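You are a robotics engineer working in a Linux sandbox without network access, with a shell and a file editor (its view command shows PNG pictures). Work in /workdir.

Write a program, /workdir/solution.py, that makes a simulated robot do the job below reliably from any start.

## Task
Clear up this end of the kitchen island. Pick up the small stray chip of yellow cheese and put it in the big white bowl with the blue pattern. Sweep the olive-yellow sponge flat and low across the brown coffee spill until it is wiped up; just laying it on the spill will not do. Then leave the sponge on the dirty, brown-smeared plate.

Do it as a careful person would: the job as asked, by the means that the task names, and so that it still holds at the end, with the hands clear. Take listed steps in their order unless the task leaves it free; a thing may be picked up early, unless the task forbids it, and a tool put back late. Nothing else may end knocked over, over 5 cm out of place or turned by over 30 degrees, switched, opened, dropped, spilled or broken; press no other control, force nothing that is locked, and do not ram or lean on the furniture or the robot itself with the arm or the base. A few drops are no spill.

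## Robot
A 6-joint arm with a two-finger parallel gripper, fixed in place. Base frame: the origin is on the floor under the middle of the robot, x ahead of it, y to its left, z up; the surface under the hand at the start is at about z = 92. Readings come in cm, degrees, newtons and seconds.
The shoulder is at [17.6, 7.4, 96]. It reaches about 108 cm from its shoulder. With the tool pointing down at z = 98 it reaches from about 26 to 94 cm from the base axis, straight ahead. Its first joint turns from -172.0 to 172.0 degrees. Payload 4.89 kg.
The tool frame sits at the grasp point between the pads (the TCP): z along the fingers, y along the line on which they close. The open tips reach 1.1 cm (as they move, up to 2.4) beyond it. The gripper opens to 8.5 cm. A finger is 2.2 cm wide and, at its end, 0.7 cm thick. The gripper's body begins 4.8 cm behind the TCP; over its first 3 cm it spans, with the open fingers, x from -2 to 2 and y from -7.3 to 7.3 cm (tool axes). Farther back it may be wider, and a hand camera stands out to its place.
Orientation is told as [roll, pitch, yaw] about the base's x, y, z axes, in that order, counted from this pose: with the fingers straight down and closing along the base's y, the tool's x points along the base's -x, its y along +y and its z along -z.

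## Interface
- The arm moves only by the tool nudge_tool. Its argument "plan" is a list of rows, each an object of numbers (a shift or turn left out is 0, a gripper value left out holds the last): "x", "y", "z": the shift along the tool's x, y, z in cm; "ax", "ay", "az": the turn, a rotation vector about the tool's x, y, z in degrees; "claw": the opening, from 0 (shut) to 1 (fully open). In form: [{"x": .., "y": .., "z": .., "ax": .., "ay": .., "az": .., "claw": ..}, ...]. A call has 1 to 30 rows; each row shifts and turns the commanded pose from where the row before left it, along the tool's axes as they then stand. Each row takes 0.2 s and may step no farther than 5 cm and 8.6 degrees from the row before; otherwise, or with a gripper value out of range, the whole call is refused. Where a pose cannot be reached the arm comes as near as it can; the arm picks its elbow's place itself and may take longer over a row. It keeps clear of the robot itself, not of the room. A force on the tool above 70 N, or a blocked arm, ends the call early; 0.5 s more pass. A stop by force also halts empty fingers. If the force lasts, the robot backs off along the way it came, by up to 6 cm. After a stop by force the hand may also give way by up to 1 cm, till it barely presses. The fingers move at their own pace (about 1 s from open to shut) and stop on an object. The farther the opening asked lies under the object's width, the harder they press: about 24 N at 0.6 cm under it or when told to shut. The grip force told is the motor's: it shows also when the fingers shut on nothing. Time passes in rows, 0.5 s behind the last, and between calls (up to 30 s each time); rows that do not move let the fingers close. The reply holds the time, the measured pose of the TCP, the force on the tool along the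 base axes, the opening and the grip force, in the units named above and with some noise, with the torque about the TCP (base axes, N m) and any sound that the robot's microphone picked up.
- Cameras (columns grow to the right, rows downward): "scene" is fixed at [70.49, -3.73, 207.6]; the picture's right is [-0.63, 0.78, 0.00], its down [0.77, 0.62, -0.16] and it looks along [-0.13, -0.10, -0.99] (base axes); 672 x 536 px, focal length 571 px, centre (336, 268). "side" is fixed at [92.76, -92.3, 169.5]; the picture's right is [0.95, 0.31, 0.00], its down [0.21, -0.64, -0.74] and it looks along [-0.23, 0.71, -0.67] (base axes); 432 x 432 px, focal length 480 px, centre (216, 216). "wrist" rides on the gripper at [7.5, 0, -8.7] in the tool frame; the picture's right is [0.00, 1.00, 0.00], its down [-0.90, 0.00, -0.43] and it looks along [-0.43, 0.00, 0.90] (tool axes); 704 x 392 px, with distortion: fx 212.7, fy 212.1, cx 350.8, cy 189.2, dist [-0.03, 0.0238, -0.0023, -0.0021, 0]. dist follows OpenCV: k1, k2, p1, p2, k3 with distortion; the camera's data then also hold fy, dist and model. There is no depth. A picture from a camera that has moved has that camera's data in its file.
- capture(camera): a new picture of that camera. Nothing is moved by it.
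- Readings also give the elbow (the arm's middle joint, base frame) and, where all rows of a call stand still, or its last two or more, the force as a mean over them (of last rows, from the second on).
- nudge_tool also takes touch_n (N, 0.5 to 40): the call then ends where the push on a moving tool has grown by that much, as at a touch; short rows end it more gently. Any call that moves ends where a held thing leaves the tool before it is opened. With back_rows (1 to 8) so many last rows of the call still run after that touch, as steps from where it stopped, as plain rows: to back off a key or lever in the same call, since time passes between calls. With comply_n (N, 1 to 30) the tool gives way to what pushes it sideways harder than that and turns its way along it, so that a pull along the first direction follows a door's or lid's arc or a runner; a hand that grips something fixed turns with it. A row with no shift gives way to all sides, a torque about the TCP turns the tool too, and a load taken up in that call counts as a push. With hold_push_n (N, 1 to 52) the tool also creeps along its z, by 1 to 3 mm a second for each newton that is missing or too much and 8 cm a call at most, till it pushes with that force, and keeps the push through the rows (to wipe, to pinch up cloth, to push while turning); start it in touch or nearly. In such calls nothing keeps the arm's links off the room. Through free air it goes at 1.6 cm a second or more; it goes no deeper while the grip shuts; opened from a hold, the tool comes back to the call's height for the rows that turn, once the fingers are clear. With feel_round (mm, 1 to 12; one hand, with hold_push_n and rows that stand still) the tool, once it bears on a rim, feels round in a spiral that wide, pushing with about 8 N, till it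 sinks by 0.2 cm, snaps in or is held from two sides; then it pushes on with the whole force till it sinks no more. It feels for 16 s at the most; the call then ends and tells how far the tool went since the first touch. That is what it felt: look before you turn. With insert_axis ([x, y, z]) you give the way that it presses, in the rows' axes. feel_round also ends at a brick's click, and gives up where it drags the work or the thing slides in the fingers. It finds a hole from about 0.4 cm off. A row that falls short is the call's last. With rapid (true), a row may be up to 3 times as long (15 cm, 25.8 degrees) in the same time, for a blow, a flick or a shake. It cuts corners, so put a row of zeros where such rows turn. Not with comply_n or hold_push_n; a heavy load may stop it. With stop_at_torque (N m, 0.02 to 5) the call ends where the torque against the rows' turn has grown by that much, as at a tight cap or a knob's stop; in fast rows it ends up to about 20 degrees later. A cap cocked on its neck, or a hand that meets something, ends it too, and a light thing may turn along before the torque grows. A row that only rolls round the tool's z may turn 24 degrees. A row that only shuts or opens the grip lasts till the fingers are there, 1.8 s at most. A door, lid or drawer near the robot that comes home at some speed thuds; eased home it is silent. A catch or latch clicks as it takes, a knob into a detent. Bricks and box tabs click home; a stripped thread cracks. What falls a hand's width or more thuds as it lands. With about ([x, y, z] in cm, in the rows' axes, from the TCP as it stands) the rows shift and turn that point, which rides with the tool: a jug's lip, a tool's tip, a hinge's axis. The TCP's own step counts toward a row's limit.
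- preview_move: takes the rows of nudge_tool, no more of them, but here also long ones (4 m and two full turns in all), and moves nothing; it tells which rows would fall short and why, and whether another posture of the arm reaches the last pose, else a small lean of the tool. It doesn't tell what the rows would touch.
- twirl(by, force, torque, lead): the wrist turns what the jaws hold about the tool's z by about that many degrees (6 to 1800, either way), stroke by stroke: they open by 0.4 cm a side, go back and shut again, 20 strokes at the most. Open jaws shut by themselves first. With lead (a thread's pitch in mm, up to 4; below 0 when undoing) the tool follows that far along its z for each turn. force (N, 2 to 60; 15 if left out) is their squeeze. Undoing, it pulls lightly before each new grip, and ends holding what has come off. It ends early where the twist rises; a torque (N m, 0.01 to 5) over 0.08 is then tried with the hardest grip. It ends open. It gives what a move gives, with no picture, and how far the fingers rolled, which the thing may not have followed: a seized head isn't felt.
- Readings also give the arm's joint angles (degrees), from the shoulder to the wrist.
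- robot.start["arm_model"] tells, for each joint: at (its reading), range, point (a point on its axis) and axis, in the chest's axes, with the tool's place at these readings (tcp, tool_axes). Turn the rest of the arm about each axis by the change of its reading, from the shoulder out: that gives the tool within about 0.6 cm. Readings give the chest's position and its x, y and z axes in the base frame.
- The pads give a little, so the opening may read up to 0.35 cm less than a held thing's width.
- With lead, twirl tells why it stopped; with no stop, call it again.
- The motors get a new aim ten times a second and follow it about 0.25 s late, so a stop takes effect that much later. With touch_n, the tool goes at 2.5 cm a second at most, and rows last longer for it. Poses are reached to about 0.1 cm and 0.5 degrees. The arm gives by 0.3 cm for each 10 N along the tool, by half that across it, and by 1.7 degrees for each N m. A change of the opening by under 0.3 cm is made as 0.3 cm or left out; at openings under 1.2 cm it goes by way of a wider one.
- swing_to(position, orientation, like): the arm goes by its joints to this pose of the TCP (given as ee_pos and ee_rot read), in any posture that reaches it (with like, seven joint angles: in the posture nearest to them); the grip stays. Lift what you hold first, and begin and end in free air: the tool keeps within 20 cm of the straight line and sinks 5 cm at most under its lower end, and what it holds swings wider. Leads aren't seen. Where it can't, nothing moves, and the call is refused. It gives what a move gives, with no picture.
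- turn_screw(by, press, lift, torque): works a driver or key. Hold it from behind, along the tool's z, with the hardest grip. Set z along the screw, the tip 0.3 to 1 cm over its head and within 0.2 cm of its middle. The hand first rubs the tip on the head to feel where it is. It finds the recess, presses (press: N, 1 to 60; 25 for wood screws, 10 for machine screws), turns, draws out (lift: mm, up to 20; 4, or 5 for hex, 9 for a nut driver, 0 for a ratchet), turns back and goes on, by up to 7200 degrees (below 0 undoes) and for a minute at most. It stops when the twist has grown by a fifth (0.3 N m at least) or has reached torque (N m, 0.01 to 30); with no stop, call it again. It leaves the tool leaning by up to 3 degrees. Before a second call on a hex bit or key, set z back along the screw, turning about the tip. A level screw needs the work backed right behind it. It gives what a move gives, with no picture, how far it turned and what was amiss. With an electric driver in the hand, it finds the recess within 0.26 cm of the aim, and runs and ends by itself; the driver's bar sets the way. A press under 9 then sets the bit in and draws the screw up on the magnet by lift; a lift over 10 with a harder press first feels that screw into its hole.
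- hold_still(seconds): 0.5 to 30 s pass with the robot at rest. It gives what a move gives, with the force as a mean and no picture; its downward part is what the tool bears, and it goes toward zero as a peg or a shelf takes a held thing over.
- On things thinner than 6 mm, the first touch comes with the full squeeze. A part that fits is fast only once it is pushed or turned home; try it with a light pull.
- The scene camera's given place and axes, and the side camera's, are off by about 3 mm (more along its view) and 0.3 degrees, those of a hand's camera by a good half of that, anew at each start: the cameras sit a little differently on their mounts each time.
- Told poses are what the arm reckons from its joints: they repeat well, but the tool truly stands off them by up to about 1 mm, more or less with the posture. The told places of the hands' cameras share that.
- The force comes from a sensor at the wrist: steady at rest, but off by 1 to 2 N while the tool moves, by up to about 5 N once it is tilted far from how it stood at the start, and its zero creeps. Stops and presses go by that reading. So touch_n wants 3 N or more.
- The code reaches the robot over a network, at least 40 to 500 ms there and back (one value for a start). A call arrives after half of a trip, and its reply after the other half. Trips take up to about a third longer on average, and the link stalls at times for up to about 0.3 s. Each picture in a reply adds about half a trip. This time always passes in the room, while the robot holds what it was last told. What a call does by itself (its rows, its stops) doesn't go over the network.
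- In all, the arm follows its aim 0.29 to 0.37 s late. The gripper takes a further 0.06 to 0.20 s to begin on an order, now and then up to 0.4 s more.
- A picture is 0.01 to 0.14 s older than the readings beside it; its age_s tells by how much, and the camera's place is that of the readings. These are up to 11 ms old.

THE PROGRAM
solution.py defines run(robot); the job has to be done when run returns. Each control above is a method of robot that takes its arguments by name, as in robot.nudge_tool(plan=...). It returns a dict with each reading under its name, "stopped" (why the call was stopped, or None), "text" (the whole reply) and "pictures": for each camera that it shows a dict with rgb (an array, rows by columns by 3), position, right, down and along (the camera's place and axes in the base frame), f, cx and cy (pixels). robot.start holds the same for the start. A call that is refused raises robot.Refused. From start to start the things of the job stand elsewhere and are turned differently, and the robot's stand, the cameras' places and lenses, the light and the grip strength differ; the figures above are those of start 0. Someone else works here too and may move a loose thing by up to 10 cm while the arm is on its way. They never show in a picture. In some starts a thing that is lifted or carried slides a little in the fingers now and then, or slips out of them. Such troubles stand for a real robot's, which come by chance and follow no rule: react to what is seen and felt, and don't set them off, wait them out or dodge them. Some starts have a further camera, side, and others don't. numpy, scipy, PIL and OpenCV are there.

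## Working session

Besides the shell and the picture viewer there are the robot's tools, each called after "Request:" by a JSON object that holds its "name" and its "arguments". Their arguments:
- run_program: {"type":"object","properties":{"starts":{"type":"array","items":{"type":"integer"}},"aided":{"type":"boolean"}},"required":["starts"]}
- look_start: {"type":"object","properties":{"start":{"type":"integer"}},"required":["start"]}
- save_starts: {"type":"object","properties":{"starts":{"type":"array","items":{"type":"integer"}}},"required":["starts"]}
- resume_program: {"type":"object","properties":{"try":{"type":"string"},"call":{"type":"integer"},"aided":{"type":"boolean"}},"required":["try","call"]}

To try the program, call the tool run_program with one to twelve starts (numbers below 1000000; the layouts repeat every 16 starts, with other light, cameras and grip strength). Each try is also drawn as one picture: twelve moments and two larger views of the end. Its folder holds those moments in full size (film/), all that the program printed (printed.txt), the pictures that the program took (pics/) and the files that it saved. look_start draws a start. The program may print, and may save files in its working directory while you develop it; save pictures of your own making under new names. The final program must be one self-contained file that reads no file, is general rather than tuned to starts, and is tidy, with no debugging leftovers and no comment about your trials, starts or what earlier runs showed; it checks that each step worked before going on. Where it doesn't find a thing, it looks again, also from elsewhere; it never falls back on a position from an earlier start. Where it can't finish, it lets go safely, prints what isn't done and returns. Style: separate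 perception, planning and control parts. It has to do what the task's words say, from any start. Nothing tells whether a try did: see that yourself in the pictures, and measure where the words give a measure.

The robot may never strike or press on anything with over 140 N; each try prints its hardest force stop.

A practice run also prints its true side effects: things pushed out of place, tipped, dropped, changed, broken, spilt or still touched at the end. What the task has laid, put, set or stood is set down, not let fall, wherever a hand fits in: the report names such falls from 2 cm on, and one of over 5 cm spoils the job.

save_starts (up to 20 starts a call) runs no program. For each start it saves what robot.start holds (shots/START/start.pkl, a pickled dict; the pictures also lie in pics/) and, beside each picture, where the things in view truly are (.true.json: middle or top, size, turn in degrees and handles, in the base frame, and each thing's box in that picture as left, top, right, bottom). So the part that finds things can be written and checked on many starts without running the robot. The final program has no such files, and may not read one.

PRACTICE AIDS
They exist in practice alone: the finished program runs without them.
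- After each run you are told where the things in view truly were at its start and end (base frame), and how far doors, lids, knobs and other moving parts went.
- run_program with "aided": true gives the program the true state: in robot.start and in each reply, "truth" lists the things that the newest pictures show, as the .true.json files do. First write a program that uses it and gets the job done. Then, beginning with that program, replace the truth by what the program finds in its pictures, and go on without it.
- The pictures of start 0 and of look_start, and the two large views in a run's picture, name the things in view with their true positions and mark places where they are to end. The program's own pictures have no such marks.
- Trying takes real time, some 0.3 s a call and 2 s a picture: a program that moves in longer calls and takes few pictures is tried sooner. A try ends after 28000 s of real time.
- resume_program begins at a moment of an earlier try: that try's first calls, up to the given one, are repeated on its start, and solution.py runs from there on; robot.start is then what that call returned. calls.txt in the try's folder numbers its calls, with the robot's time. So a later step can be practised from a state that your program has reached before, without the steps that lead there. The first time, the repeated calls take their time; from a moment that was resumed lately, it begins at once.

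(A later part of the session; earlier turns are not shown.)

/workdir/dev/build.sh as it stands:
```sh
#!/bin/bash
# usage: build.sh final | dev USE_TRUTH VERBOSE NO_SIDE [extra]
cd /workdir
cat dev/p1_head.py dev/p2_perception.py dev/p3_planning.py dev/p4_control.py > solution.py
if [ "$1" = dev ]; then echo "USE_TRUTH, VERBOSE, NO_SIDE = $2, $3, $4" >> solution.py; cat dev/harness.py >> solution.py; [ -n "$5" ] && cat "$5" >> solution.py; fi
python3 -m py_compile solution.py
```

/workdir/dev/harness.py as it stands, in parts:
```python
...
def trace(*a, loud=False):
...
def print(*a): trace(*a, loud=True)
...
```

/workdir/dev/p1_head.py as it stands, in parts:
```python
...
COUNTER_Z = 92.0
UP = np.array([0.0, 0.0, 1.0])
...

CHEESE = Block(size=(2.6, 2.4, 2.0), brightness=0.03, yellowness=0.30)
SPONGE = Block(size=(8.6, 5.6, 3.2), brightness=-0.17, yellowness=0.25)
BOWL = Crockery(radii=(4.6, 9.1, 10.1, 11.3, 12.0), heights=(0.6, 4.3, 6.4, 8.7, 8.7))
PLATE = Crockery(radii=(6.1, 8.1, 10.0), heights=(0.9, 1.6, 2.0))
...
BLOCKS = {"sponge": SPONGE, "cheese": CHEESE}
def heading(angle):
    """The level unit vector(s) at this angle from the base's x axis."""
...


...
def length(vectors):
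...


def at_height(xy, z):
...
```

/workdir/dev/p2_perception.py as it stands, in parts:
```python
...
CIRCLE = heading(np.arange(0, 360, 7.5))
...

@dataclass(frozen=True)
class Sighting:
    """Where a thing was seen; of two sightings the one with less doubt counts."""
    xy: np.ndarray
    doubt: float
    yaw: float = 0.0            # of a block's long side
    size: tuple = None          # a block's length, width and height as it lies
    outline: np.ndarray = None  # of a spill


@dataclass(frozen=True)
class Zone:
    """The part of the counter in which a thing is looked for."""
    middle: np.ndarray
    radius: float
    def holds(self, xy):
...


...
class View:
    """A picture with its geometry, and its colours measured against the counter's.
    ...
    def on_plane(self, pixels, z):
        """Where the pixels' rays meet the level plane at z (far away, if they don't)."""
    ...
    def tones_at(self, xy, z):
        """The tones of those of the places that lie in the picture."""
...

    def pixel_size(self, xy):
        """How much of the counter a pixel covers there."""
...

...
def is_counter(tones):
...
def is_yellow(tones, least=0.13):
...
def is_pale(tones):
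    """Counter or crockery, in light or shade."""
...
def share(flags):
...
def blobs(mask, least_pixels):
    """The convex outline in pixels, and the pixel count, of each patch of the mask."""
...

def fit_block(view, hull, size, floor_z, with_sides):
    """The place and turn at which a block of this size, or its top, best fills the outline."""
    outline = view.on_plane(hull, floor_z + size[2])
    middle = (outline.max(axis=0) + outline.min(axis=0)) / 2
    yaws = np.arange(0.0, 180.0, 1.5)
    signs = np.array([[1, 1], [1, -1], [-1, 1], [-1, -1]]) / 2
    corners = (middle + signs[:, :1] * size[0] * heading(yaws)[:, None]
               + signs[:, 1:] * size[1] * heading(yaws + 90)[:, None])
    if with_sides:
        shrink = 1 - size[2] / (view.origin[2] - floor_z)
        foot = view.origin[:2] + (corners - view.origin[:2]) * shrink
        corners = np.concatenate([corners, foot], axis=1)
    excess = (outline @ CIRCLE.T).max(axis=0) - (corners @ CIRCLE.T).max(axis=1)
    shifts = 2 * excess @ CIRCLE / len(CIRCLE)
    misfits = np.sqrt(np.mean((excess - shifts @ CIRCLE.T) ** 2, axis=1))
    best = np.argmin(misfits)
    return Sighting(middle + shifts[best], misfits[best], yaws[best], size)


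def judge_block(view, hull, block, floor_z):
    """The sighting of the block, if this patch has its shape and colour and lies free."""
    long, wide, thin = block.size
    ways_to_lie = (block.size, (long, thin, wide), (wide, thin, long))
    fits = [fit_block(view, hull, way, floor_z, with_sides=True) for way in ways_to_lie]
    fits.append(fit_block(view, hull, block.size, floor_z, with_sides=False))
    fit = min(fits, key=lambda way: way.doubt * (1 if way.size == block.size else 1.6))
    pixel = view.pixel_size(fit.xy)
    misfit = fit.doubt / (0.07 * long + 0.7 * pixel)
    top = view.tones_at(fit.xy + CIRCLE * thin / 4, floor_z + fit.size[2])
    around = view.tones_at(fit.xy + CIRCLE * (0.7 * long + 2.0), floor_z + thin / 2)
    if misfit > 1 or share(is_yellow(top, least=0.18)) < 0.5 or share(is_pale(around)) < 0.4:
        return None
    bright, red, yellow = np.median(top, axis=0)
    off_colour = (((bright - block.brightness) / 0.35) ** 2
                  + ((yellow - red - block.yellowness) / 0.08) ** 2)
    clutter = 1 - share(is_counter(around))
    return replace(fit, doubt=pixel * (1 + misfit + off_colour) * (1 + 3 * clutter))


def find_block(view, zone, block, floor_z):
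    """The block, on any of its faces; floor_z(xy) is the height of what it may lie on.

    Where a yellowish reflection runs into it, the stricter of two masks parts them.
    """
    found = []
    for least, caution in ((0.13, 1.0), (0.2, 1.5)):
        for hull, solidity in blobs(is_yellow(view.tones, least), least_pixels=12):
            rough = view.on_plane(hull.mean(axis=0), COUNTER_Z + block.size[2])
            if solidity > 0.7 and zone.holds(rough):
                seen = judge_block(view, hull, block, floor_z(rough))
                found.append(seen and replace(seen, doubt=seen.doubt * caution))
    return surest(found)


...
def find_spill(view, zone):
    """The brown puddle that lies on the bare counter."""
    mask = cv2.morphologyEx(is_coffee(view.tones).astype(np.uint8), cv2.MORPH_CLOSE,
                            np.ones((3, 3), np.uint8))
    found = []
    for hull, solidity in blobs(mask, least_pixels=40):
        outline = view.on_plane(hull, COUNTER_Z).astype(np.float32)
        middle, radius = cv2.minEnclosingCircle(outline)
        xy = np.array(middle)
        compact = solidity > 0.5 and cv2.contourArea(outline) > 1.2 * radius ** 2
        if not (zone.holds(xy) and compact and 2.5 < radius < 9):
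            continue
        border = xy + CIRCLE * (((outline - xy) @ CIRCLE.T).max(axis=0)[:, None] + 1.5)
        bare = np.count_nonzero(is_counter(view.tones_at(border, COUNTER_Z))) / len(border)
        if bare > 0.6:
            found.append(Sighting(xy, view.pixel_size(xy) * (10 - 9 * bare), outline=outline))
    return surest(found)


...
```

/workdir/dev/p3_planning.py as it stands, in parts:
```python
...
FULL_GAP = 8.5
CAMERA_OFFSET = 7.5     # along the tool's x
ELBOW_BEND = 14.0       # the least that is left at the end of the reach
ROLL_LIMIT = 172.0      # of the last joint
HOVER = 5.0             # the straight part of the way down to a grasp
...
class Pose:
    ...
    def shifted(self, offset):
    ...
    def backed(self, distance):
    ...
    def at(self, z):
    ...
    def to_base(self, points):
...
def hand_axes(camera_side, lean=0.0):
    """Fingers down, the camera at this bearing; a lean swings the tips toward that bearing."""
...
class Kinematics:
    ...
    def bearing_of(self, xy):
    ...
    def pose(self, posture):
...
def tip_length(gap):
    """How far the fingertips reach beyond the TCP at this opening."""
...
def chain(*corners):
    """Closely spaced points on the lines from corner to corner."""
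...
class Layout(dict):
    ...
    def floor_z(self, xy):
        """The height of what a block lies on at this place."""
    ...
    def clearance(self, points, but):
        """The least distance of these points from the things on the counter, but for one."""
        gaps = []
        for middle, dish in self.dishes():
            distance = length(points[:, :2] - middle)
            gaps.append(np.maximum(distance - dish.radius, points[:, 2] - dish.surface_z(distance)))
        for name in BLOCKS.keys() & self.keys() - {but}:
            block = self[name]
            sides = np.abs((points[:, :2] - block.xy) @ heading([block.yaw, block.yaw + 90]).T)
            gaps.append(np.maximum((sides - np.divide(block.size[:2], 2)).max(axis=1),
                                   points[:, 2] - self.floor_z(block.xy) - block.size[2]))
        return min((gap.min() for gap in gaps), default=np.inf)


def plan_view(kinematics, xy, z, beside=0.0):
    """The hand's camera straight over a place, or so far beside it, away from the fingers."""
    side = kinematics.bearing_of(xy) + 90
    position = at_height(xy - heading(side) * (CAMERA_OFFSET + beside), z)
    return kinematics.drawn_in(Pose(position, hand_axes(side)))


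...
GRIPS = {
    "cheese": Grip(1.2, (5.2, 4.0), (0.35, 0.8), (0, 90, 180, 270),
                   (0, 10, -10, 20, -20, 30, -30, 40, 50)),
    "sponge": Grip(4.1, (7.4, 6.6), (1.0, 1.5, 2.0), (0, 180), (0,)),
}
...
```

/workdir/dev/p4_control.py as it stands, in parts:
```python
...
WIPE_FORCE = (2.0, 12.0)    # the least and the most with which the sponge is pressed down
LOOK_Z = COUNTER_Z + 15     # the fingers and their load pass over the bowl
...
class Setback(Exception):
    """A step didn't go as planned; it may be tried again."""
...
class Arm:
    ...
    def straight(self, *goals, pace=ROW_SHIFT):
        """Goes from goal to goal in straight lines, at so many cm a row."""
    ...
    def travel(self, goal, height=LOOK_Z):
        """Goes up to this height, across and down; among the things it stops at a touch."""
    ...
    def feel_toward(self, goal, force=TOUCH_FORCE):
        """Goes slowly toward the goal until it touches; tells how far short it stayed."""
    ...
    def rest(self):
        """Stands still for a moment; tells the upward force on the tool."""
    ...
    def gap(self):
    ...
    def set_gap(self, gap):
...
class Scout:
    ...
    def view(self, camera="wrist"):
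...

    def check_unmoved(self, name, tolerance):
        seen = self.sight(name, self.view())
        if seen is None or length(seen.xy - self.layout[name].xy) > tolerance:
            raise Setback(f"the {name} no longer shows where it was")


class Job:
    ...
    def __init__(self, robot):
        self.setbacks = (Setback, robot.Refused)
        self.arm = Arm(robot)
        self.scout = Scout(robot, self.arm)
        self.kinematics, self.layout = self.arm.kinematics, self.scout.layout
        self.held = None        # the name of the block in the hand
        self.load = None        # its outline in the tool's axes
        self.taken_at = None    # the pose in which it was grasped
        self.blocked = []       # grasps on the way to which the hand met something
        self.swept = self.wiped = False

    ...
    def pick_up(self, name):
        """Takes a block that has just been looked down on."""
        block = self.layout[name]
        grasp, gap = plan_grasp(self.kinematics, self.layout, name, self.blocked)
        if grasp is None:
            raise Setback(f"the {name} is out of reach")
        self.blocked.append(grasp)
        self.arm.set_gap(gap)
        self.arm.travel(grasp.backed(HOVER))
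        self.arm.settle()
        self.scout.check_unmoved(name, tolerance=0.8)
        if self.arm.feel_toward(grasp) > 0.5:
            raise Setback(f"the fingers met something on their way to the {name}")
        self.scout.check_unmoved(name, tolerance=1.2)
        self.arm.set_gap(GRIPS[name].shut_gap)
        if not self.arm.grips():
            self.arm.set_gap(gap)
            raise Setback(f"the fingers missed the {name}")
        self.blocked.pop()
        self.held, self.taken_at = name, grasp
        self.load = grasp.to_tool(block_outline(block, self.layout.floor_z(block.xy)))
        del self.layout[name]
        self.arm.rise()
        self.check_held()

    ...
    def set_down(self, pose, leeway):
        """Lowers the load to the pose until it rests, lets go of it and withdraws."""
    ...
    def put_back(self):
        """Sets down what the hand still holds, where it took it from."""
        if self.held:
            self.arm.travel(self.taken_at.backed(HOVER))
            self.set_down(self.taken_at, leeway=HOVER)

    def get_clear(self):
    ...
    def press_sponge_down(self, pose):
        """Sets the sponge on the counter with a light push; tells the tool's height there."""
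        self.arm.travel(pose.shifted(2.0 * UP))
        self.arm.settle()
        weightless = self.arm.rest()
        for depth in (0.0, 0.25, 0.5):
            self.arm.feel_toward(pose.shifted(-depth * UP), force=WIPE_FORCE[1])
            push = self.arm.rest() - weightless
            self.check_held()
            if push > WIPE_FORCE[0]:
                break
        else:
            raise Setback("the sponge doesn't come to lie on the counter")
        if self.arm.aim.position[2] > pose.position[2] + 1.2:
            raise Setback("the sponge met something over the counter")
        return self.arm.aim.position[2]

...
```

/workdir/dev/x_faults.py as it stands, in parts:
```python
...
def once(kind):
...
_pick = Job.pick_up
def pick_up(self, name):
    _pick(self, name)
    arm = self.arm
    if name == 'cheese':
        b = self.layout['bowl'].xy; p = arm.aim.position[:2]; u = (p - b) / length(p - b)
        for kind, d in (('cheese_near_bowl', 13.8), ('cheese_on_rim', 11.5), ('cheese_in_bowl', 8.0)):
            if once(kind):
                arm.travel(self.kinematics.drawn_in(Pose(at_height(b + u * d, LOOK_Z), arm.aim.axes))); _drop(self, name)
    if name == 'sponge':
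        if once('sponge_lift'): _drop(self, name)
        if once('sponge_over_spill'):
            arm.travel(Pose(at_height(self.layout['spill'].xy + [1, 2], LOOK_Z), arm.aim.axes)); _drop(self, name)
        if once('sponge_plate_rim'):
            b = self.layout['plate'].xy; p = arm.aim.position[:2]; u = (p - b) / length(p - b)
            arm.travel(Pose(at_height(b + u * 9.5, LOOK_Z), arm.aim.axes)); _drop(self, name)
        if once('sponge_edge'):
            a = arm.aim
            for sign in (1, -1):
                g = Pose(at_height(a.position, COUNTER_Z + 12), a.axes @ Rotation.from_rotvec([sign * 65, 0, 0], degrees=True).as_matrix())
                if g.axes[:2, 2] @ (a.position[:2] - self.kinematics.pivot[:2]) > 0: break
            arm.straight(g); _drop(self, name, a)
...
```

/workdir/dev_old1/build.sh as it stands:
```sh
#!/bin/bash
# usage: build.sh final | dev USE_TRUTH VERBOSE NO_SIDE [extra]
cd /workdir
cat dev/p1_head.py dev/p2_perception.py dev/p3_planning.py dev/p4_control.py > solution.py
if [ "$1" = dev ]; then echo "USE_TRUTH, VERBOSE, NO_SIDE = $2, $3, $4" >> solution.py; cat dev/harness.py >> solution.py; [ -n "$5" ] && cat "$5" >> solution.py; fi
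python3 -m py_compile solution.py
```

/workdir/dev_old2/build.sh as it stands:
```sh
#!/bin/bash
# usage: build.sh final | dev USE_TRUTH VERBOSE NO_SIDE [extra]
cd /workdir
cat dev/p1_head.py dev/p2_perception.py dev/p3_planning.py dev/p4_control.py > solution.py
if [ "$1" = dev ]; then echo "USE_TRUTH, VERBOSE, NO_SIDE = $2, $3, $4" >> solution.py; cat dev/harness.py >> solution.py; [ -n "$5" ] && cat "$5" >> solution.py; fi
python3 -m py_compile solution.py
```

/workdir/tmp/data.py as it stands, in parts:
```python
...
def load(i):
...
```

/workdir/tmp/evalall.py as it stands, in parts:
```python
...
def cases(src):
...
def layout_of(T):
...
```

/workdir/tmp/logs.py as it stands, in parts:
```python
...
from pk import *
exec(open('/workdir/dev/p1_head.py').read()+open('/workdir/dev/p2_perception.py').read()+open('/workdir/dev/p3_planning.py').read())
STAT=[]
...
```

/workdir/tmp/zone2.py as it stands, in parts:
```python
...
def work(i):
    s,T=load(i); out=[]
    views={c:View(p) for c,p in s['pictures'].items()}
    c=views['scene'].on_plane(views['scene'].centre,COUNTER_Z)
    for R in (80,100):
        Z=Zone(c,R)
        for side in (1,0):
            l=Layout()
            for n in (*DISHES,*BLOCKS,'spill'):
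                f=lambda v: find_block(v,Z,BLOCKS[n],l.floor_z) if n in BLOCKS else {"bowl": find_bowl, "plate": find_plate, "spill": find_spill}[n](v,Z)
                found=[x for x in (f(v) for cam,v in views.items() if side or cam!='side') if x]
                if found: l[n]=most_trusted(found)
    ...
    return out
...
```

```bash
cd /workdir && python3 - <<'E'
def sub(p,*pairs):
    s=open(p).read()
    for a,b in pairs:
        assert s.count(a)==1,(p,a,s.count(a))
        s=s.replace(a,b)
    open(p,'w').write(s)
sub('dev/p1_head.py',
('''@dataclass(frozen=True)
class Block:
    """A yellow block: its sides, longest first, and its colour against the counter's."""
    size: tuple
    brightness: float
    yellowness: float
''','''@dataclass(frozen=True)
class Colour:
    """A yellowish colour, against the counter's."""
    brightness: float
    yellowness: float
    limits: tuple   # the yellowness at which a patch is outlined, each with a factor of doubt


@dataclass(frozen=True)
class Block:
    """A block: its sides, longest first, and the colours that its top may have."""
    size: tuple
    colours: tuple
'''),
('''CHEESE = Block(size=(2.6, 2.4, 2.0), brightness=0.03, yellowness=0.30)
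SPONGE = Block(size=(8.6, 5.6, 3.2), brightness=-0.17, yellowness=0.25)
''','''YELLOW = Colour(brightness=0.03, yellowness=0.30, limits=((0.13, 1.0), (0.2, 1.5)))
RIND = Colour(brightness=-0.27, yellowness=0.13, limits=((0.05, 2.0),))
OLIVE = Colour(brightness=-0.17, yellowness=0.25, limits=YELLOW.limits)
CHEESE = Block(size=(2.6, 2.4, 2.0), colours=(YELLOW, RIND))
SPONGE = Block(size=(8.6, 5.6, 3.2), colours=(OLIVE,))
'''))
sub('dev/p2_perception.py',
('def judge_block(view, hull, block, floor_z):','def judge_block(view, hull, block, colour, floor_z):'),
('''    if misfit > 1 or share(is_yellow(top, least=0.18)) < 0.5 or share(is_pale(around)) < 0.4:
        return None
''','''    coloured = share(is_yellow(top, least=0.65 * colour.yellowness))
    if misfit > 1 or coloured < 0.5 or share(is_pale(around)) < 0.4:
        return None
'''),
('''(((bright - block.brightness) / 0.35) ** 2
                  + ((yellow - red - block.yellowness) / 0.08) ** 2)''','''(((bright - colour.brightness) / 0.35) ** 2
                  + ((yellow - red - colour.yellowness) / 0.08) ** 2)'''),
('''    for least, caution in ((0.13, 1.0), (0.2, 1.5)):
        for hull, solidity in blobs(is_yellow(view.tones, least), least_pixels=12):
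            rough = view.on_plane(hull.mean(axis=0), COUNTER_Z + block.size[2])
            if solidity > 0.7 and zone.holds(rough):
                seen = judge_block(view, hull, block, floor_z(rough))
                found.append(seen and replace(seen, doubt=seen.doubt * caution))
''','''    for colour in block.colours:
        for least, caution in colour.limits:
            for hull, solidity in blobs(is_yellow(view.tones, least), least_pixels=12):
                rough = view.on_plane(hull.mean(axis=0), COUNTER_Z + block.size[2])
                if solidity > 0.7 and zone.holds(rough):
                    seen = judge_block(view, hull, block, colour, floor_z(rough))
                    found.append(seen and replace(seen, doubt=seen.doubt * caution))
'''))
E
cat > tmp/evalrind.py <<'E'
# all rind-coloured candidates in all pictures: true ones and false ones
import sys; sys.path.insert(0,'/workdir/tmp')
sys.argv=sys.argv[:1]+['cheese']
from evalall import *
def work(src):
    out=[]
    for tag,p,T,held,st in cases(src):
        if 'hard cheese' not in T: continue
        v=View(p); l=layout_of(T); c=np.array(T['hard cheese']['centre']); Z=Zone(np.array([55.,-25.]),100.)
        for hull,solidity in blobs(is_yellow(v.tones,.05),12):
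            rough=v.on_plane(hull.mean(axis=0),94.)
            if solidity>.7 and Z.holds(rough):
                s=judge_block(v,hull,CHEESE,RIND,l.floor_z(rough))
                if s:
                    fz=l.floor_z(rough); top=np.median(v.tones_at(s.xy+CIRCLE*.5,fz+s.size[2]),0)
                    around=v.tones_at(s.xy+CIRCLE*3.8,fz+1)
                    px=hull.mean(0); x,y=px.astype(int); r=int(max(10,3.5/v.pixel_size(s.xy)*.7))
                    im=cv2.resize(cv2.copyMakeBorder(np.asarray(p['rgb']),r,r,r,r,0)[y:y+2*r,x:x+2*r],(75,75),interpolation=cv2.INTER_CUBIC)
                    d={n:length(s.xy-l[n].xy) for n in l}
                    out.append(dict(tag=tag,err=length(s.xy-c[:2]),held=held,doubt=s.doubt,pixel=v.pixel_size(s.xy),top=top,counter=share(is_counter(around)),pale=share(is_pale(around)),im=im,d=d,up=abs(c[2]%1-.2)<.05 and ('017' in tag or '200' in tag) or abs(c[2]-93.8)<.05 and '017' in tag,xy=s.xy))
    return out
if __name__=='__main__':
    cv2.setNumThreads(1)
    srcs=list(range(60))+sorted(glob.glob('/workdir/runs/*/log.pkl'))
    with Pool() as P: R=sum(P.map(work,srcs,1),[])
    pickle.dump(R,open('/workdir/tmp/Rr.pkl','wb'))
    F=[r for r in R if r['err']>3 and r['held']!='cheese']; print(len(R),'false',len(F))
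E
time python3 tmp/evalrind.py
```

```text
1614 false 501
real	0m54.085s
user	1m38.730s
sys	0m5.001s
```

```bash
cd /workdir && cat > tmp/showrind.py <<'E'
import pickle,numpy as np,cv2
np.set_printoptions(precision=2,suppress=True,linewidth=200)
R=pickle.load(open('/workdir/tmp/Rr.pkl','rb'))
F=[r for r in R if r['err']>3 and r['held']!='cheese']
def where(r): return 'plate' if r['d'].get('plate',99)<12 else 'bowl' if r['d'].get('bowl',99)<14 else 'else'
import collections; print(collections.Counter((where(r),r['tag'].split(':')[-1]) for r in F))
T=[r for r in R if r['err']<1.5 and r['up'] and r['held']!='cheese' and r['top'][2]-r['top'][1]<.2]
print('true',len(T)); 
for k in('doubt','counter'): print(k,np.percentile([r[k] for r in T],[0,10,50,90,100]), {w:np.percentile([r[k] for r in F if where(r)==w],[0,10,50,90,100]) for w in('plate','bowl','else')})
print('top',np.percentile([r['top'] for r in T],[0,50,100],axis=0))
rows=[]
for g in [T]+[[r for r in F if where(r)==w] for w in('plate','bowl','else')]:
    g=sorted(g,key=lambda r:r['doubt']/r['pixel']); seen=set(); ims=[]
    for r in g:
        k=(r['tag'].split(':')[0],r['tag'].split(':')[-1],tuple(np.round(r['xy']/4)))
        if k in seen: continue
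        seen.add(k); im=r['im'].copy(); cv2.putText(im,f"{r['doubt']/r['pixel']:.1f}",(1,10),0,.4,(0,0,255),1); ims.append(im)
    ims=(ims+[ims[0]*0]*60)[:60 if g is not T else 20]
    rows+=[np.hstack(ims[i:i+20]) for i in range(0,len(ims),20)]
cv2.imwrite('/workdir/tmp/a.png',np.vstack(rows)[...,::-1])
E
python3 tmp/showrind.py
```

```text
Counter({('else', 'side'): 193, ('else', 'scene'): 143, ('else', 'wrist'): 54, ('bowl', 'wrist'): 26, ('bowl', 'scene'): 24, ('plate', 'side'): 24, ('bowl', 'side'): 18, ('plate', 'wrist'): 12, ('plate', 'scene'): 7})
true 204
doubt [0.11 0.2  0.21 0.54 1.3 ] {'plate': array([0.71, 1.43, 1.87, 4.34, 5.97]), 'bowl': array([0.54, 0.69, 1.24, 2.25, 3.63]), 'else': array([ 0.85,  1.58,  4.  ,  8.7 , 42.9 ])}
counter [0.67 1.   1.   1.   1.  ] {'plate': array([0.08, 0.25, 0.67, 0.77, 0.88]), 'bowl': array([0.38, 0.49, 0.73, 0.88, 1.  ]), 'else': array([0.  , 0.06, 0.46, 0.81, 1.  ])}
top [[-0.46  0.11  0.23]
 [-0.15  0.14  0.26]
 [-0.04  0.2   0.39]]
```

View /workdir/tmp/a.png

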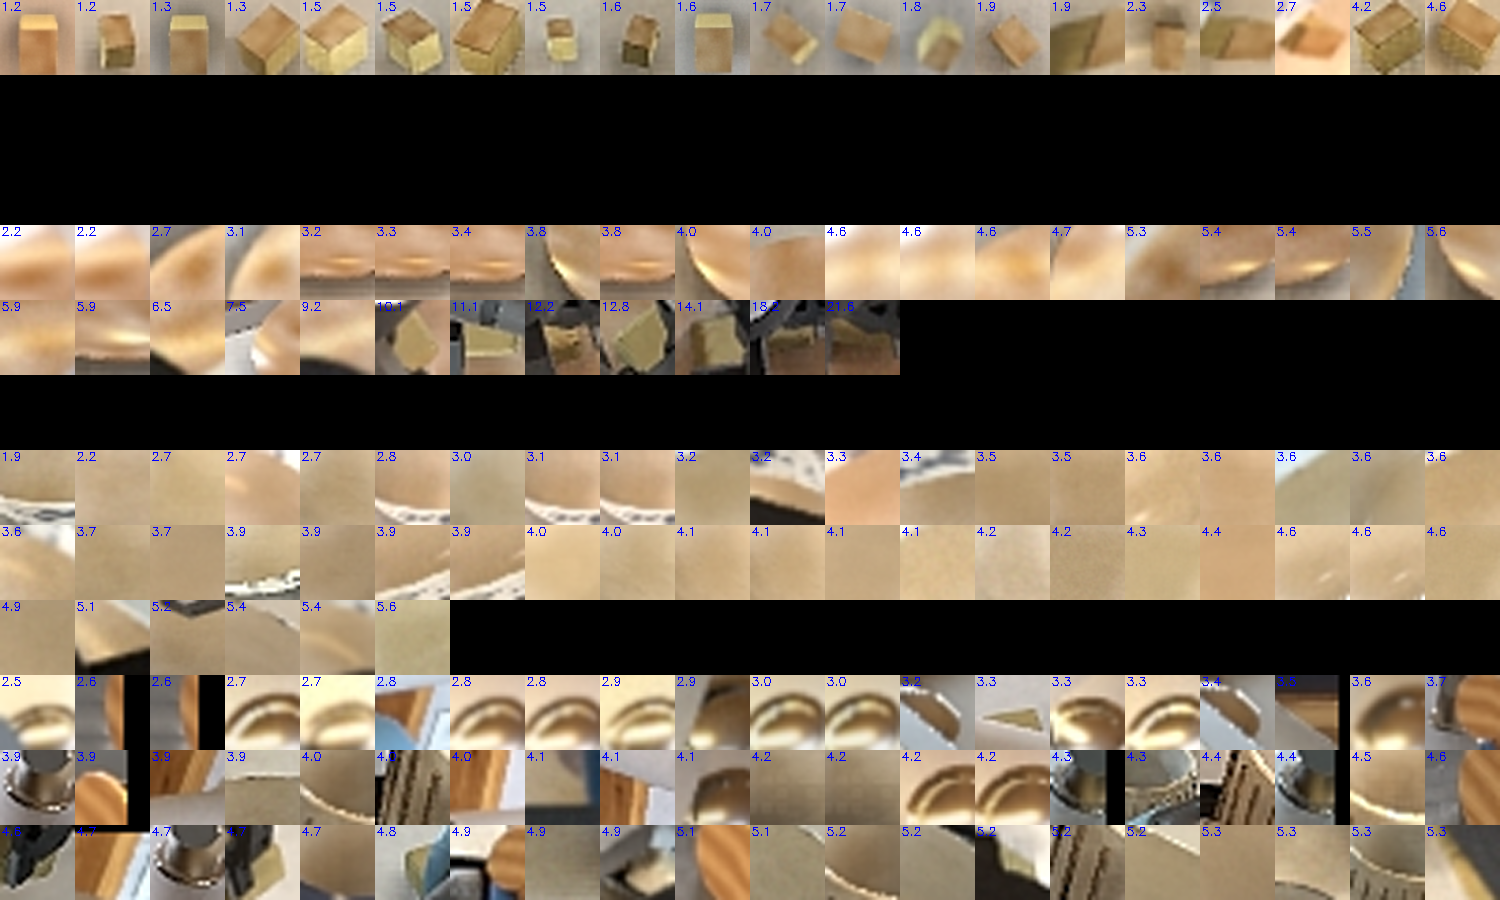

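```bash
cd /workdir && python3 - <<'E'
s=open('tmp/evalrind.py').read()
s=s.replace("out.append(dict(tag=tag,","""outline=v.on_plane(hull,fz+s.size[2]); mid=outline.mean(0)
                    border=mid+CIRCLE*(((outline-mid)@CIRCLE.T).max(axis=0)[:,None]+0.4+1.5*v.pixel_size(s.xy))
                    out.append(dict(border=v.tones_at(border,fz+s.size[2]),tag=tag,""")
open('tmp/evalrind.py','w').write(s)
E
python3 tmp/evalrind.py; cat > tmp/showrind2.py <<'E'
import sys; sys.path.insert(0,'/workdir/tmp')
from logs import *
R=pickle.load(open('/workdir/tmp/Rr.pkl','rb'))
F=[r for r in R if r['err']>3 and r['held']!='cheese']
T=[r for r in R if r['err']<1.5 and r['up'] and r['held']!='cheese' and r['top'][2]-r['top'][1]<.2]
for d in (.1,.12,.15):
  for nm,f in (('pale',lambda b:is_pale(b)),('ctr',lambda b:is_counter(b))):
    for r in T+F:
        b=r['border']; r['f']=np.count_nonzero((r['top'][2]-b[:,2]>d)&f(b))/48
    print(d,nm,'true',np.percentile([r['f'] for r in T],[0,2,5,10,50]),'false',np.sort([r['f'] for r in F])[-12:])
for r in T+F:
    b=r['border']; r['f']=np.count_nonzero((r['top'][2]-b[:,2]>.12)&is_pale(b))/48
ims=[]
for r in sorted(T,key=lambda r:r['f'])[:20]+sorted(F,key=lambda r:-r['f'])[:40]:
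    im=r['im'].copy(); cv2.putText(im,f"{r['f']:.2f} {r['counter']:.2f}",(1,10),0,.4,(0,0,255),1); ims.append(im)
    if r['f']>.7 and r['err']>3: print(r['tag'],r['top'],r['f'],r['counter'],r['doubt']/r['pixel'])
cv2.imwrite('/workdir/tmp/a.png',np.vstack([np.hstack(ims[i:i+20]) for i in range(0,len(ims),20)])[...,::-1])
E
python3 tmp/showrind2.py
```

```text
1614 false 501
0.1 pale true [0.94 1.   1.   1.   1.  ] false [1. 1. 1. 1. 1. 1. 1. 1. 1. 1. 1. 1.]
0.1 ctr true [0.69 0.9  1.   1.   1.  ] false [1. 1. 1. 1. 1. 1. 1. 1. 1. 1. 1. 1.]
0.12 pale true [0.94 1.   1.   1.   1.  ] false [1. 1. 1. 1. 1. 1. 1. 1. 1. 1. 1. 1.]
0.12 ctr true [0.69 0.9  1.   1.   1.  ] false [0.96 0.96 0.96 0.98 0.98 0.98 1.   1.   1.   1.   1.   1.  ]
0.15 pale true [0.94 1.   1.   1.   1.  ] false [1. 1. 1. 1. 1. 1. 1. 1. 1. 1. 1. 1.]
0.15 ctr true [0.69 0.88 1.   1.   1.  ] false [0.9  0.92 0.94 0.94 0.94 0.94 0.96 0.96 1.   1.   1.   1.  ]
s0:0:wrist [-0.18  0.19  0.31] 1.0 0.875 2.7286665940300394
s14:0:wrist [-0.22  0.2   0.31] 1.0 0.875 2.1809559347300147
s18:0:scene [-0.73  0.12  0.22] 1.0 0.8958333333333334 4.668485761474605
s21:0:wrist [-0.59  0.2   0.36] 1.0 0.9375 3.041011947249648
s25:0:wrist [-0.58  0.22  0.39] 1.0 1.0 2.8435073778027116
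s26:0:wrist [-0.58  0.23  0.39] 1.0 0.8125 4.196361996534772
s36:0:wrist [-0.12  0.19  0.34] 1.0 0.5625 4.636852454205573
009_start18:0:scene [-0.73  0.12  0.22] 1.0 0.8958333333333334 4.668485761474605
009_start18:21:scene [-0.67  0.11  0.21] 1.0 0.9166666666666666 3.878957404720759
009_start21:0:wrist [-0.59  0.2   0.36] 1.0 0.9375 3.041011947249648
009_start25:0:wrist [-0.58  0.22  0.39] 1.0 1.0 2.8435073778027116
010_start104:43:side [-1.23  0.09  0.19] 1.0 0.7291666666666666 17.030818459563715
010_start104:63:side [-1.2   0.08  0.21] 1.0 0.7291666666666666 16.03186472761861
010_start104:78:side [-1.21  0.09  0.18] 1.0 0.7291666666666666 16.80733807936514
010_start107:0:wrist [-0.15  0.19  0.3 ] 1.0 0.8333333333333334 3.142269455283348
010_start109:0:wrist [-1.12  0.15  0.23] 1.0 0.8958333333333334 10.446031960942578
015_start117:29:side [-0.11  0.1   0.32] 1.0 1.0 3.2519017570745694
015_start119:5:side [-0.92  0.18  0.34] 1.0 0.8958333333333334 6.883606329289806
015_start119:30:side [-0.9   0.18  0.34] 1.0 0.8958333333333334 6.6013454047120925
015_start119:35:side [-0.88  0.17  0.31] 1.0 0.9166666666666666 5.844000570162597
015_start119:49:side [-0.97  0.16  0.31] 1.0 0.9166666666666666 7.001848697979696
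015_start119:80:side [-0.85  0.14  0.25] 1.0 0.8958333333333334 5.44993833703119
016_start201:5:side [-0.66  0.22  0.31] 1.0 1.0 3.5323591202551983
016_start201:59:side [-0.65  0.22  0.31] 1.0 1.0 3.2230344405688935
016_start201:108:side [-0.66  0.23  0.32] 1.0 1.0 3.304632967602006
016_start201:128:side [-0.67  0.23  0.32] 1.0 1.0 3.369520758286507
016_start205:107:scene [-0.96  0.17  0.29] 1.0 0.7708333333333334 9.8100385224282
017_start14:0:wrist [-0.22  0.2   0.31] 1.0 0.875 2.1809559347300147
017_start37:5:side [-0.13  0.05  0.26] 1.0 0.7916666666666666 4.8461725934435815
s39:0:side [-0.83  0.13  0.27] 0.9791666666666666 0.8958333333333334 5.737508473349766
s42:0:wrist [-0.48  0.18  0.39] 0.9791666666666666 1.0 3.307828375461207
008_start7:21:scene [-0.97  0.16  0.27] 0.9791666666666666 0.8958333333333334 7.467584600077863
009_start26:0:wrist [-0.58  0.23  0.39] 0.9791666666666666 0.8125 4.198332241106395
015_start119:0:side [-1.02  0.16  0.34] 0.9791666666666666 0.8958333333333334 8.260294744742106
015_start119:65:side [-0.93  0.17  0.34] 0.9791666666666666 0.9166666666666666 6.458180160083265
015_start119:85:side [-0.9   0.15  0.29] 0.9791666666666666 0.8958333333333334 5.811606233872263
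016_start205:58:scene [-0.87  0.17  0.29] 0.9791666666666666 0.7083333333333334 8.69834206793025
016_start206:0:side [-1.19  0.1   0.21] 0.9791666666666666 0.75 15.950130263094817
016_start206:25:side [-1.21  0.11  0.22] 0.9791666666666666 0.7291666666666666 17.217539196610197
016_start206:73:side [-1.2   0.11  0.23] 0.9791666666666666 0.7291666666666666 16.60750000721437
```

View /workdir/tmp/a.png

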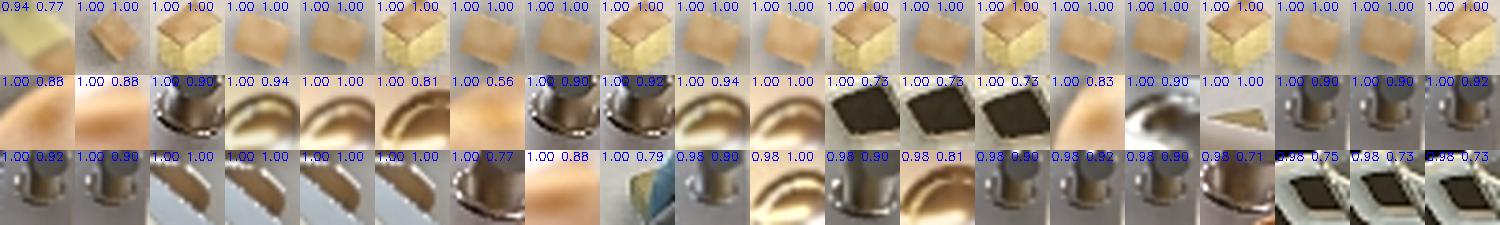

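```bash
cd /workdir && cat > tmp/sub.py <<'E'
def sub(p,*pairs):
    s=open(p).read()
    for a,b in pairs:
        assert s.count(a)==1,(p,a,s.count(a))
        s=s.replace(a,b)
    open(p,'w').write(s)
E
python3 - <<'E'
import sys; sys.path.insert(0,'tmp')
from sub import sub
sub('dev/p1_head.py',
('''    limits: tuple   # the yellowness at which a patch is outlined, each with a factor of doubt
''','''    limits: tuple       # the yellowness at which a patch is outlined, each with a factor of doubt
    faint: bool = False  # smears and reflections are like it, but have no clean edge
'''),
('limits=((0.05, 2.0),))','limits=((0.05, 2.0),), faint=True)'))
sub('dev/p2_perception.py',
('''def fit_block(view''','''def bare_border(view, outline, z, margin, tones_below=np.inf):
    """How much of a line around the outline has the counter's colour."""
    middle = (outline.max(axis=0) + outline.min(axis=0)) / 2
    reach = ((outline - middle) @ CIRCLE.T).max(axis=0) + margin
    tones = view.tones_at(middle + CIRCLE * reach[:, None], z)
    return np.count_nonzero(is_counter(tones) & (tones[:, 2] < tones_below)) / len(CIRCLE)


def fit_block(view'''.replace('tones_below','most_yellow')),
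('''    top = view.tones_at(fit.xy + CIRCLE * thin / 4, floor_z + fit.size[2])
''','''    top_z = floor_z + fit.size[2]
    top = view.tones_at(fit.xy + CIRCLE * thin / 4, top_z)
'''),
('''    clutter = 1 - share(is_counter(around))
''','''    if colour.faint:
        edge = bare_border(view, view.on_plane(hull, top_z), top_z, 0.4 + 1.5 * pixel, yellow - 0.15)
        if edge < 0.85 or off_colour > 1:
            return None
    clutter = 1 - share(is_counter(around))
'''),
('''        border = xy + CIRCLE * (((outline - xy) @ CIRCLE.T).max(axis=0)[:, None] + 1.5)
        bare = np.count_nonzero(is_counter(view.tones_at(border, COUNTER_Z))) / len(border)
''','''        bare = bare_border(view, outline, COUNTER_Z, margin=1.5)
'''))
sub('dev/p3_planning.py',
('CAMERA_OFFSET = 7.5     # along the tool\'s x\n','CAMERA = np.array([7.5, 0.0, -8.7])     # in the tool\'s axes\n'),
('(CAMERA_OFFSET + beside)','(CAMERA[0] + beside)'),
('''        return min((gap.min() for gap in gaps), default=np.inf)
''','''        return min((gap.min() for gap in gaps), default=np.inf)

    def in_sight(self, name, pose):
        """Whether the hand's camera sees a block past the other things, from this pose."""
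        block = self[name]
        top = at_height(block.xy, self.floor_z(block.xy) + block.size[2])
        return self.clearance(chain(pose.to_base(CAMERA), top), but=name) > 1.5
'''))
sub('dev/p4_control.py',
('''    def check_unmoved(self, name, tolerance):
''','''    def check_unmoved(self, name, tolerance):
        if name in BLOCKS and not self.layout.in_sight(name, self.arm.aim):
            return
'''),
('''        self.taken_at = None    # the pose in which it was grasped
''','''        self.homes = {}         # the pose in which each block was first grasped
'''),
('''        self.held, self.taken_at = name, grasp
''','''        self.homes.setdefault(name, grasp)
        self.held = name
'''),
('''where it took it from."""
        if self.held:
            self.arm.travel(self.taken_at.backed(HOVER))
            self.set_down(self.taken_at, leeway=HOVER)
''','''where it first took it from."""
        if self.held:
            self.arm.travel(self.homes[self.held].backed(HOVER))
            self.set_down(self.homes[self.held], leeway=HOVER)
'''),
('''        for depth in (0.0, 0.25, 0.5):
            self.arm.feel_toward(pose.shifted(-depth * UP), force=WIPE_FORCE[1])
''','''        lowest = COUNTER_Z + tip_length(self.arm.gap) + 0.4
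        for z in np.arange(max(pose.position[2], lowest + 0.1), lowest, -0.25):
            self.arm.feel_toward(pose.at(z), force=WIPE_FORCE[1])
'''))
E
sed -i 's/s=judge_block(v,hull,CHEESE,RIND,l.floor_z(rough))/s=judge_block(v,hull,CHEESE,RIND,l.floor_z(rough))/' tmp/evalrind.py; python3 tmp/evalrind.py; python3 - <<'E'
import pickle,numpy as np
np.set_printoptions(precision=2,suppress=True,linewidth=200)
R=pickle.load(open('/workdir/tmp/Rr.pkl','rb'))
F=[r for r in R if r['err']>3 and r['held']!='cheese']
T=[r for r in R if r['err']<1.5 and r['up'] and r['held']!='cheese' and r['top'][2]-r['top'][1]<.2]
print(len(T))
for r in F: print(r['tag'],r['top'],round(r['doubt'],2),r['d'])
E
```

```text
205 false 3
202
s21:0:wrist [-0.59  0.2   0.36] 1.14 {'bowl': np.float64(94.6512454335243), 'plate': np.float64(25.5510444692693)}
009_start21:0:wrist [-0.59  0.2   0.36] 1.14 {'bowl': np.float64(94.6512454335243), 'plate': np.float64(25.5510444692693)}
015_start114:0:wrist [-0.58  0.21  0.34] 1.09 {'bowl': np.float64(93.0577613199798), 'plate': np.float64(17.603038608715487)}
```

```bash
cd /workdir && python3 tmp/evalall.py cheese,sponge > /tmp/new.txt; sed -i 's#/workdir/dev/p#/workdir/dev_old2/p#g' tmp/logs.py; python3 tmp/evalall.py cheese,sponge > /tmp/old.txt; sed -i 's#/workdir/dev_old2/p#/workdir/dev/p#g' tmp/logs.py; diff <(cut -c1-200 /tmp/old.txt) <(cut -c1-200 /tmp/new.txt) | grep '^[<>]' | sort -k2,5 -s | sed 's/np.float64//g' | cut -c1-190
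```

```text
< cheese scene  None n 77 inview 77 good 73 bad 0 [0.47 1.88] []
> cheese scene  None n 77 inview 77 good 77 bad 0 [0.47 1.56] []
< cheese scene note_others/fixed_views None n 175 inview 175 good 165 bad 0 [0.41 1.79] []
> cheese scene note_others/fixed_views None n 175 inview 175 good 169 bad 0 [0.41 1.5 ] []
< cheese scene search/fixed_views None n 92 inview 92 good 25 bad 0 [0.54 1.38] []
> cheese scene search/fixed_views None n 92 inview 92 good 26 bad 0 [0.52 1.38] []
< cheese side  None n 77 inview 77 good 73 bad 1 [0.49 1.85] [('017_start37:63:side', (2.2))]
> cheese side  None n 77 inview 77 good 74 bad 1 [0.48 1.85] [('017_start37:63:side', (2.2))]
< cheese side note_others/fixed_views None n 175 inview 175 good 169 bad 0 [0.41 1.66] []
> cheese side note_others/fixed_views None n 175 inview 175 good 169 bad 0 [0.39 1.35] []
< cheese side search/all_views None n 16 inview 16 good 15 bad 0 [0.39 1.1 ] []
> cheese side search/all_views None n 16 inview 16 good 14 bad 0 [0.35 0.78] []
< cheese side search/fixed_views None n 92 inview 92 good 89 bad 0 [1.33 1.78] []
> cheese side search/fixed_views None n 92 inview 92 good 89 bad 0 [0.34 1.78] []
< cheese wrist  None n 77 inview 74 good 70 bad 1 [0.38 1.78] [('009_start26:0:wrist', (2.5))]
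> cheese wrist  None n 77 inview 74 good 72 bad 2 [0.38 1.71] [('009_start26:0:wrist', (2.5)), ('015_start114:0:wrist', (87.4))]
< cheese wrist look_closely/search None n 46 inview 45 good 1 bad 0 [0.38 0.38] []
> cheese wrist look_closely/search None n 46 inview 45 good 44 bad 0 [0.1  0.38] []
< cheese wrist look_down_on/look_closely None n 232 inview 193 good 79 bad 0 [0.18 0.69] []
> cheese wrist look_down_on/look_closely None n 232 inview 193 good 126 bad 0 [0.11 0.69] []
< cheese wrist pick_up/check_unmoved None n 250 inview 155 good 123 bad 0 [0.2  0.58] []
> cheese wrist pick_up/check_unmoved None n 250 inview 155 good 129 bad 0 [0.2  0.58] []
< cheese wrist place_of/search None n 10 inview 10 good 0 bad 1  [('016_start200:213:wrist', (2.2))]
> cheese wrist place_of/search None n 10 inview 10 good 9 bad 1 [0.1  0.11] [('016_start200:213:wrist', (2.2))]
< cheese wrist stand_back None n 35 inview 35 good 3 bad 1 [0.92 1.24] [('016_start200:209:wrist', (2.2))]
> cheese wrist stand_back None n 35 inview 35 good 4 bad 1 [0.58 1.24] [('016_start200:209:wrist', (2.2))]
```

```bash
cd /workdir && sed -i 's/for R in (80,100)/for R in (100,)/' tmp/zone2.py && python3 tmp/zone2.py; python3 - <<'E'
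import sys; sys.path.insert(0,'tmp')
from sub import sub
sub('dev/x_faults.py',
("""        if once('sponge_edge'):""","""        if once('sponge_end'):
            a = arm.aim; side = self.kinematics.bearing_of(a.position)
            g = Pose(at_height(a.position[:2] + 2 * heading(side), COUNTER_Z + 5.6), hand_axes(side, 80))
            arm.travel(g.at(LOOK_Z)); arm.travel(g)
            trace('FAULT: standing the sponge on end', loud=True)
            arm.set_gap(8.5); arm.rest(); arm.straight(g.backed(5), pace=1.5); arm.way_out = None
            raise Setback('injected drop')
        if once('sponge_edge'):"""),
("""def pick_up(self, name):
    _pick(self, name)
""","""def pick_up(self, name):
    slid = once(name + '_slid')
    if slid:
        keep = GRIPS[name]; up = 1.3 if name == 'sponge' else 0.9
        GRIPS[name] = replace(keep, tip_heights=(keep.tip_heights[0] + up,))
    try: _pick(self, name)
    finally:
        if slid: GRIPS[name] = keep
    if slid: self.load = self.load - [0, 0, up]; trace('FAULT: load hangs lower than thought', loud=True)
"""))
E
cat > /tmp/kind.py <<'E'
KINDS = [('cheese_near_bowl', 'sponge_end'), ('cheese_on_rim', 'sponge_plate_rim'), ('cheese_slid', 'sponge_slid')]
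def KIND(robot):
    return KINDS[int(abs(robot.start['ee_pos'][0] * 100 + robot.start['ee_pos'][1] * 100)) % len(KINDS)]
E
cat /tmp/kind.py dev/x_faults.py > /tmp/extra.py; dev/build.sh dev 0 0 1 /tmp/extra.py
```

```text
(no output)
```

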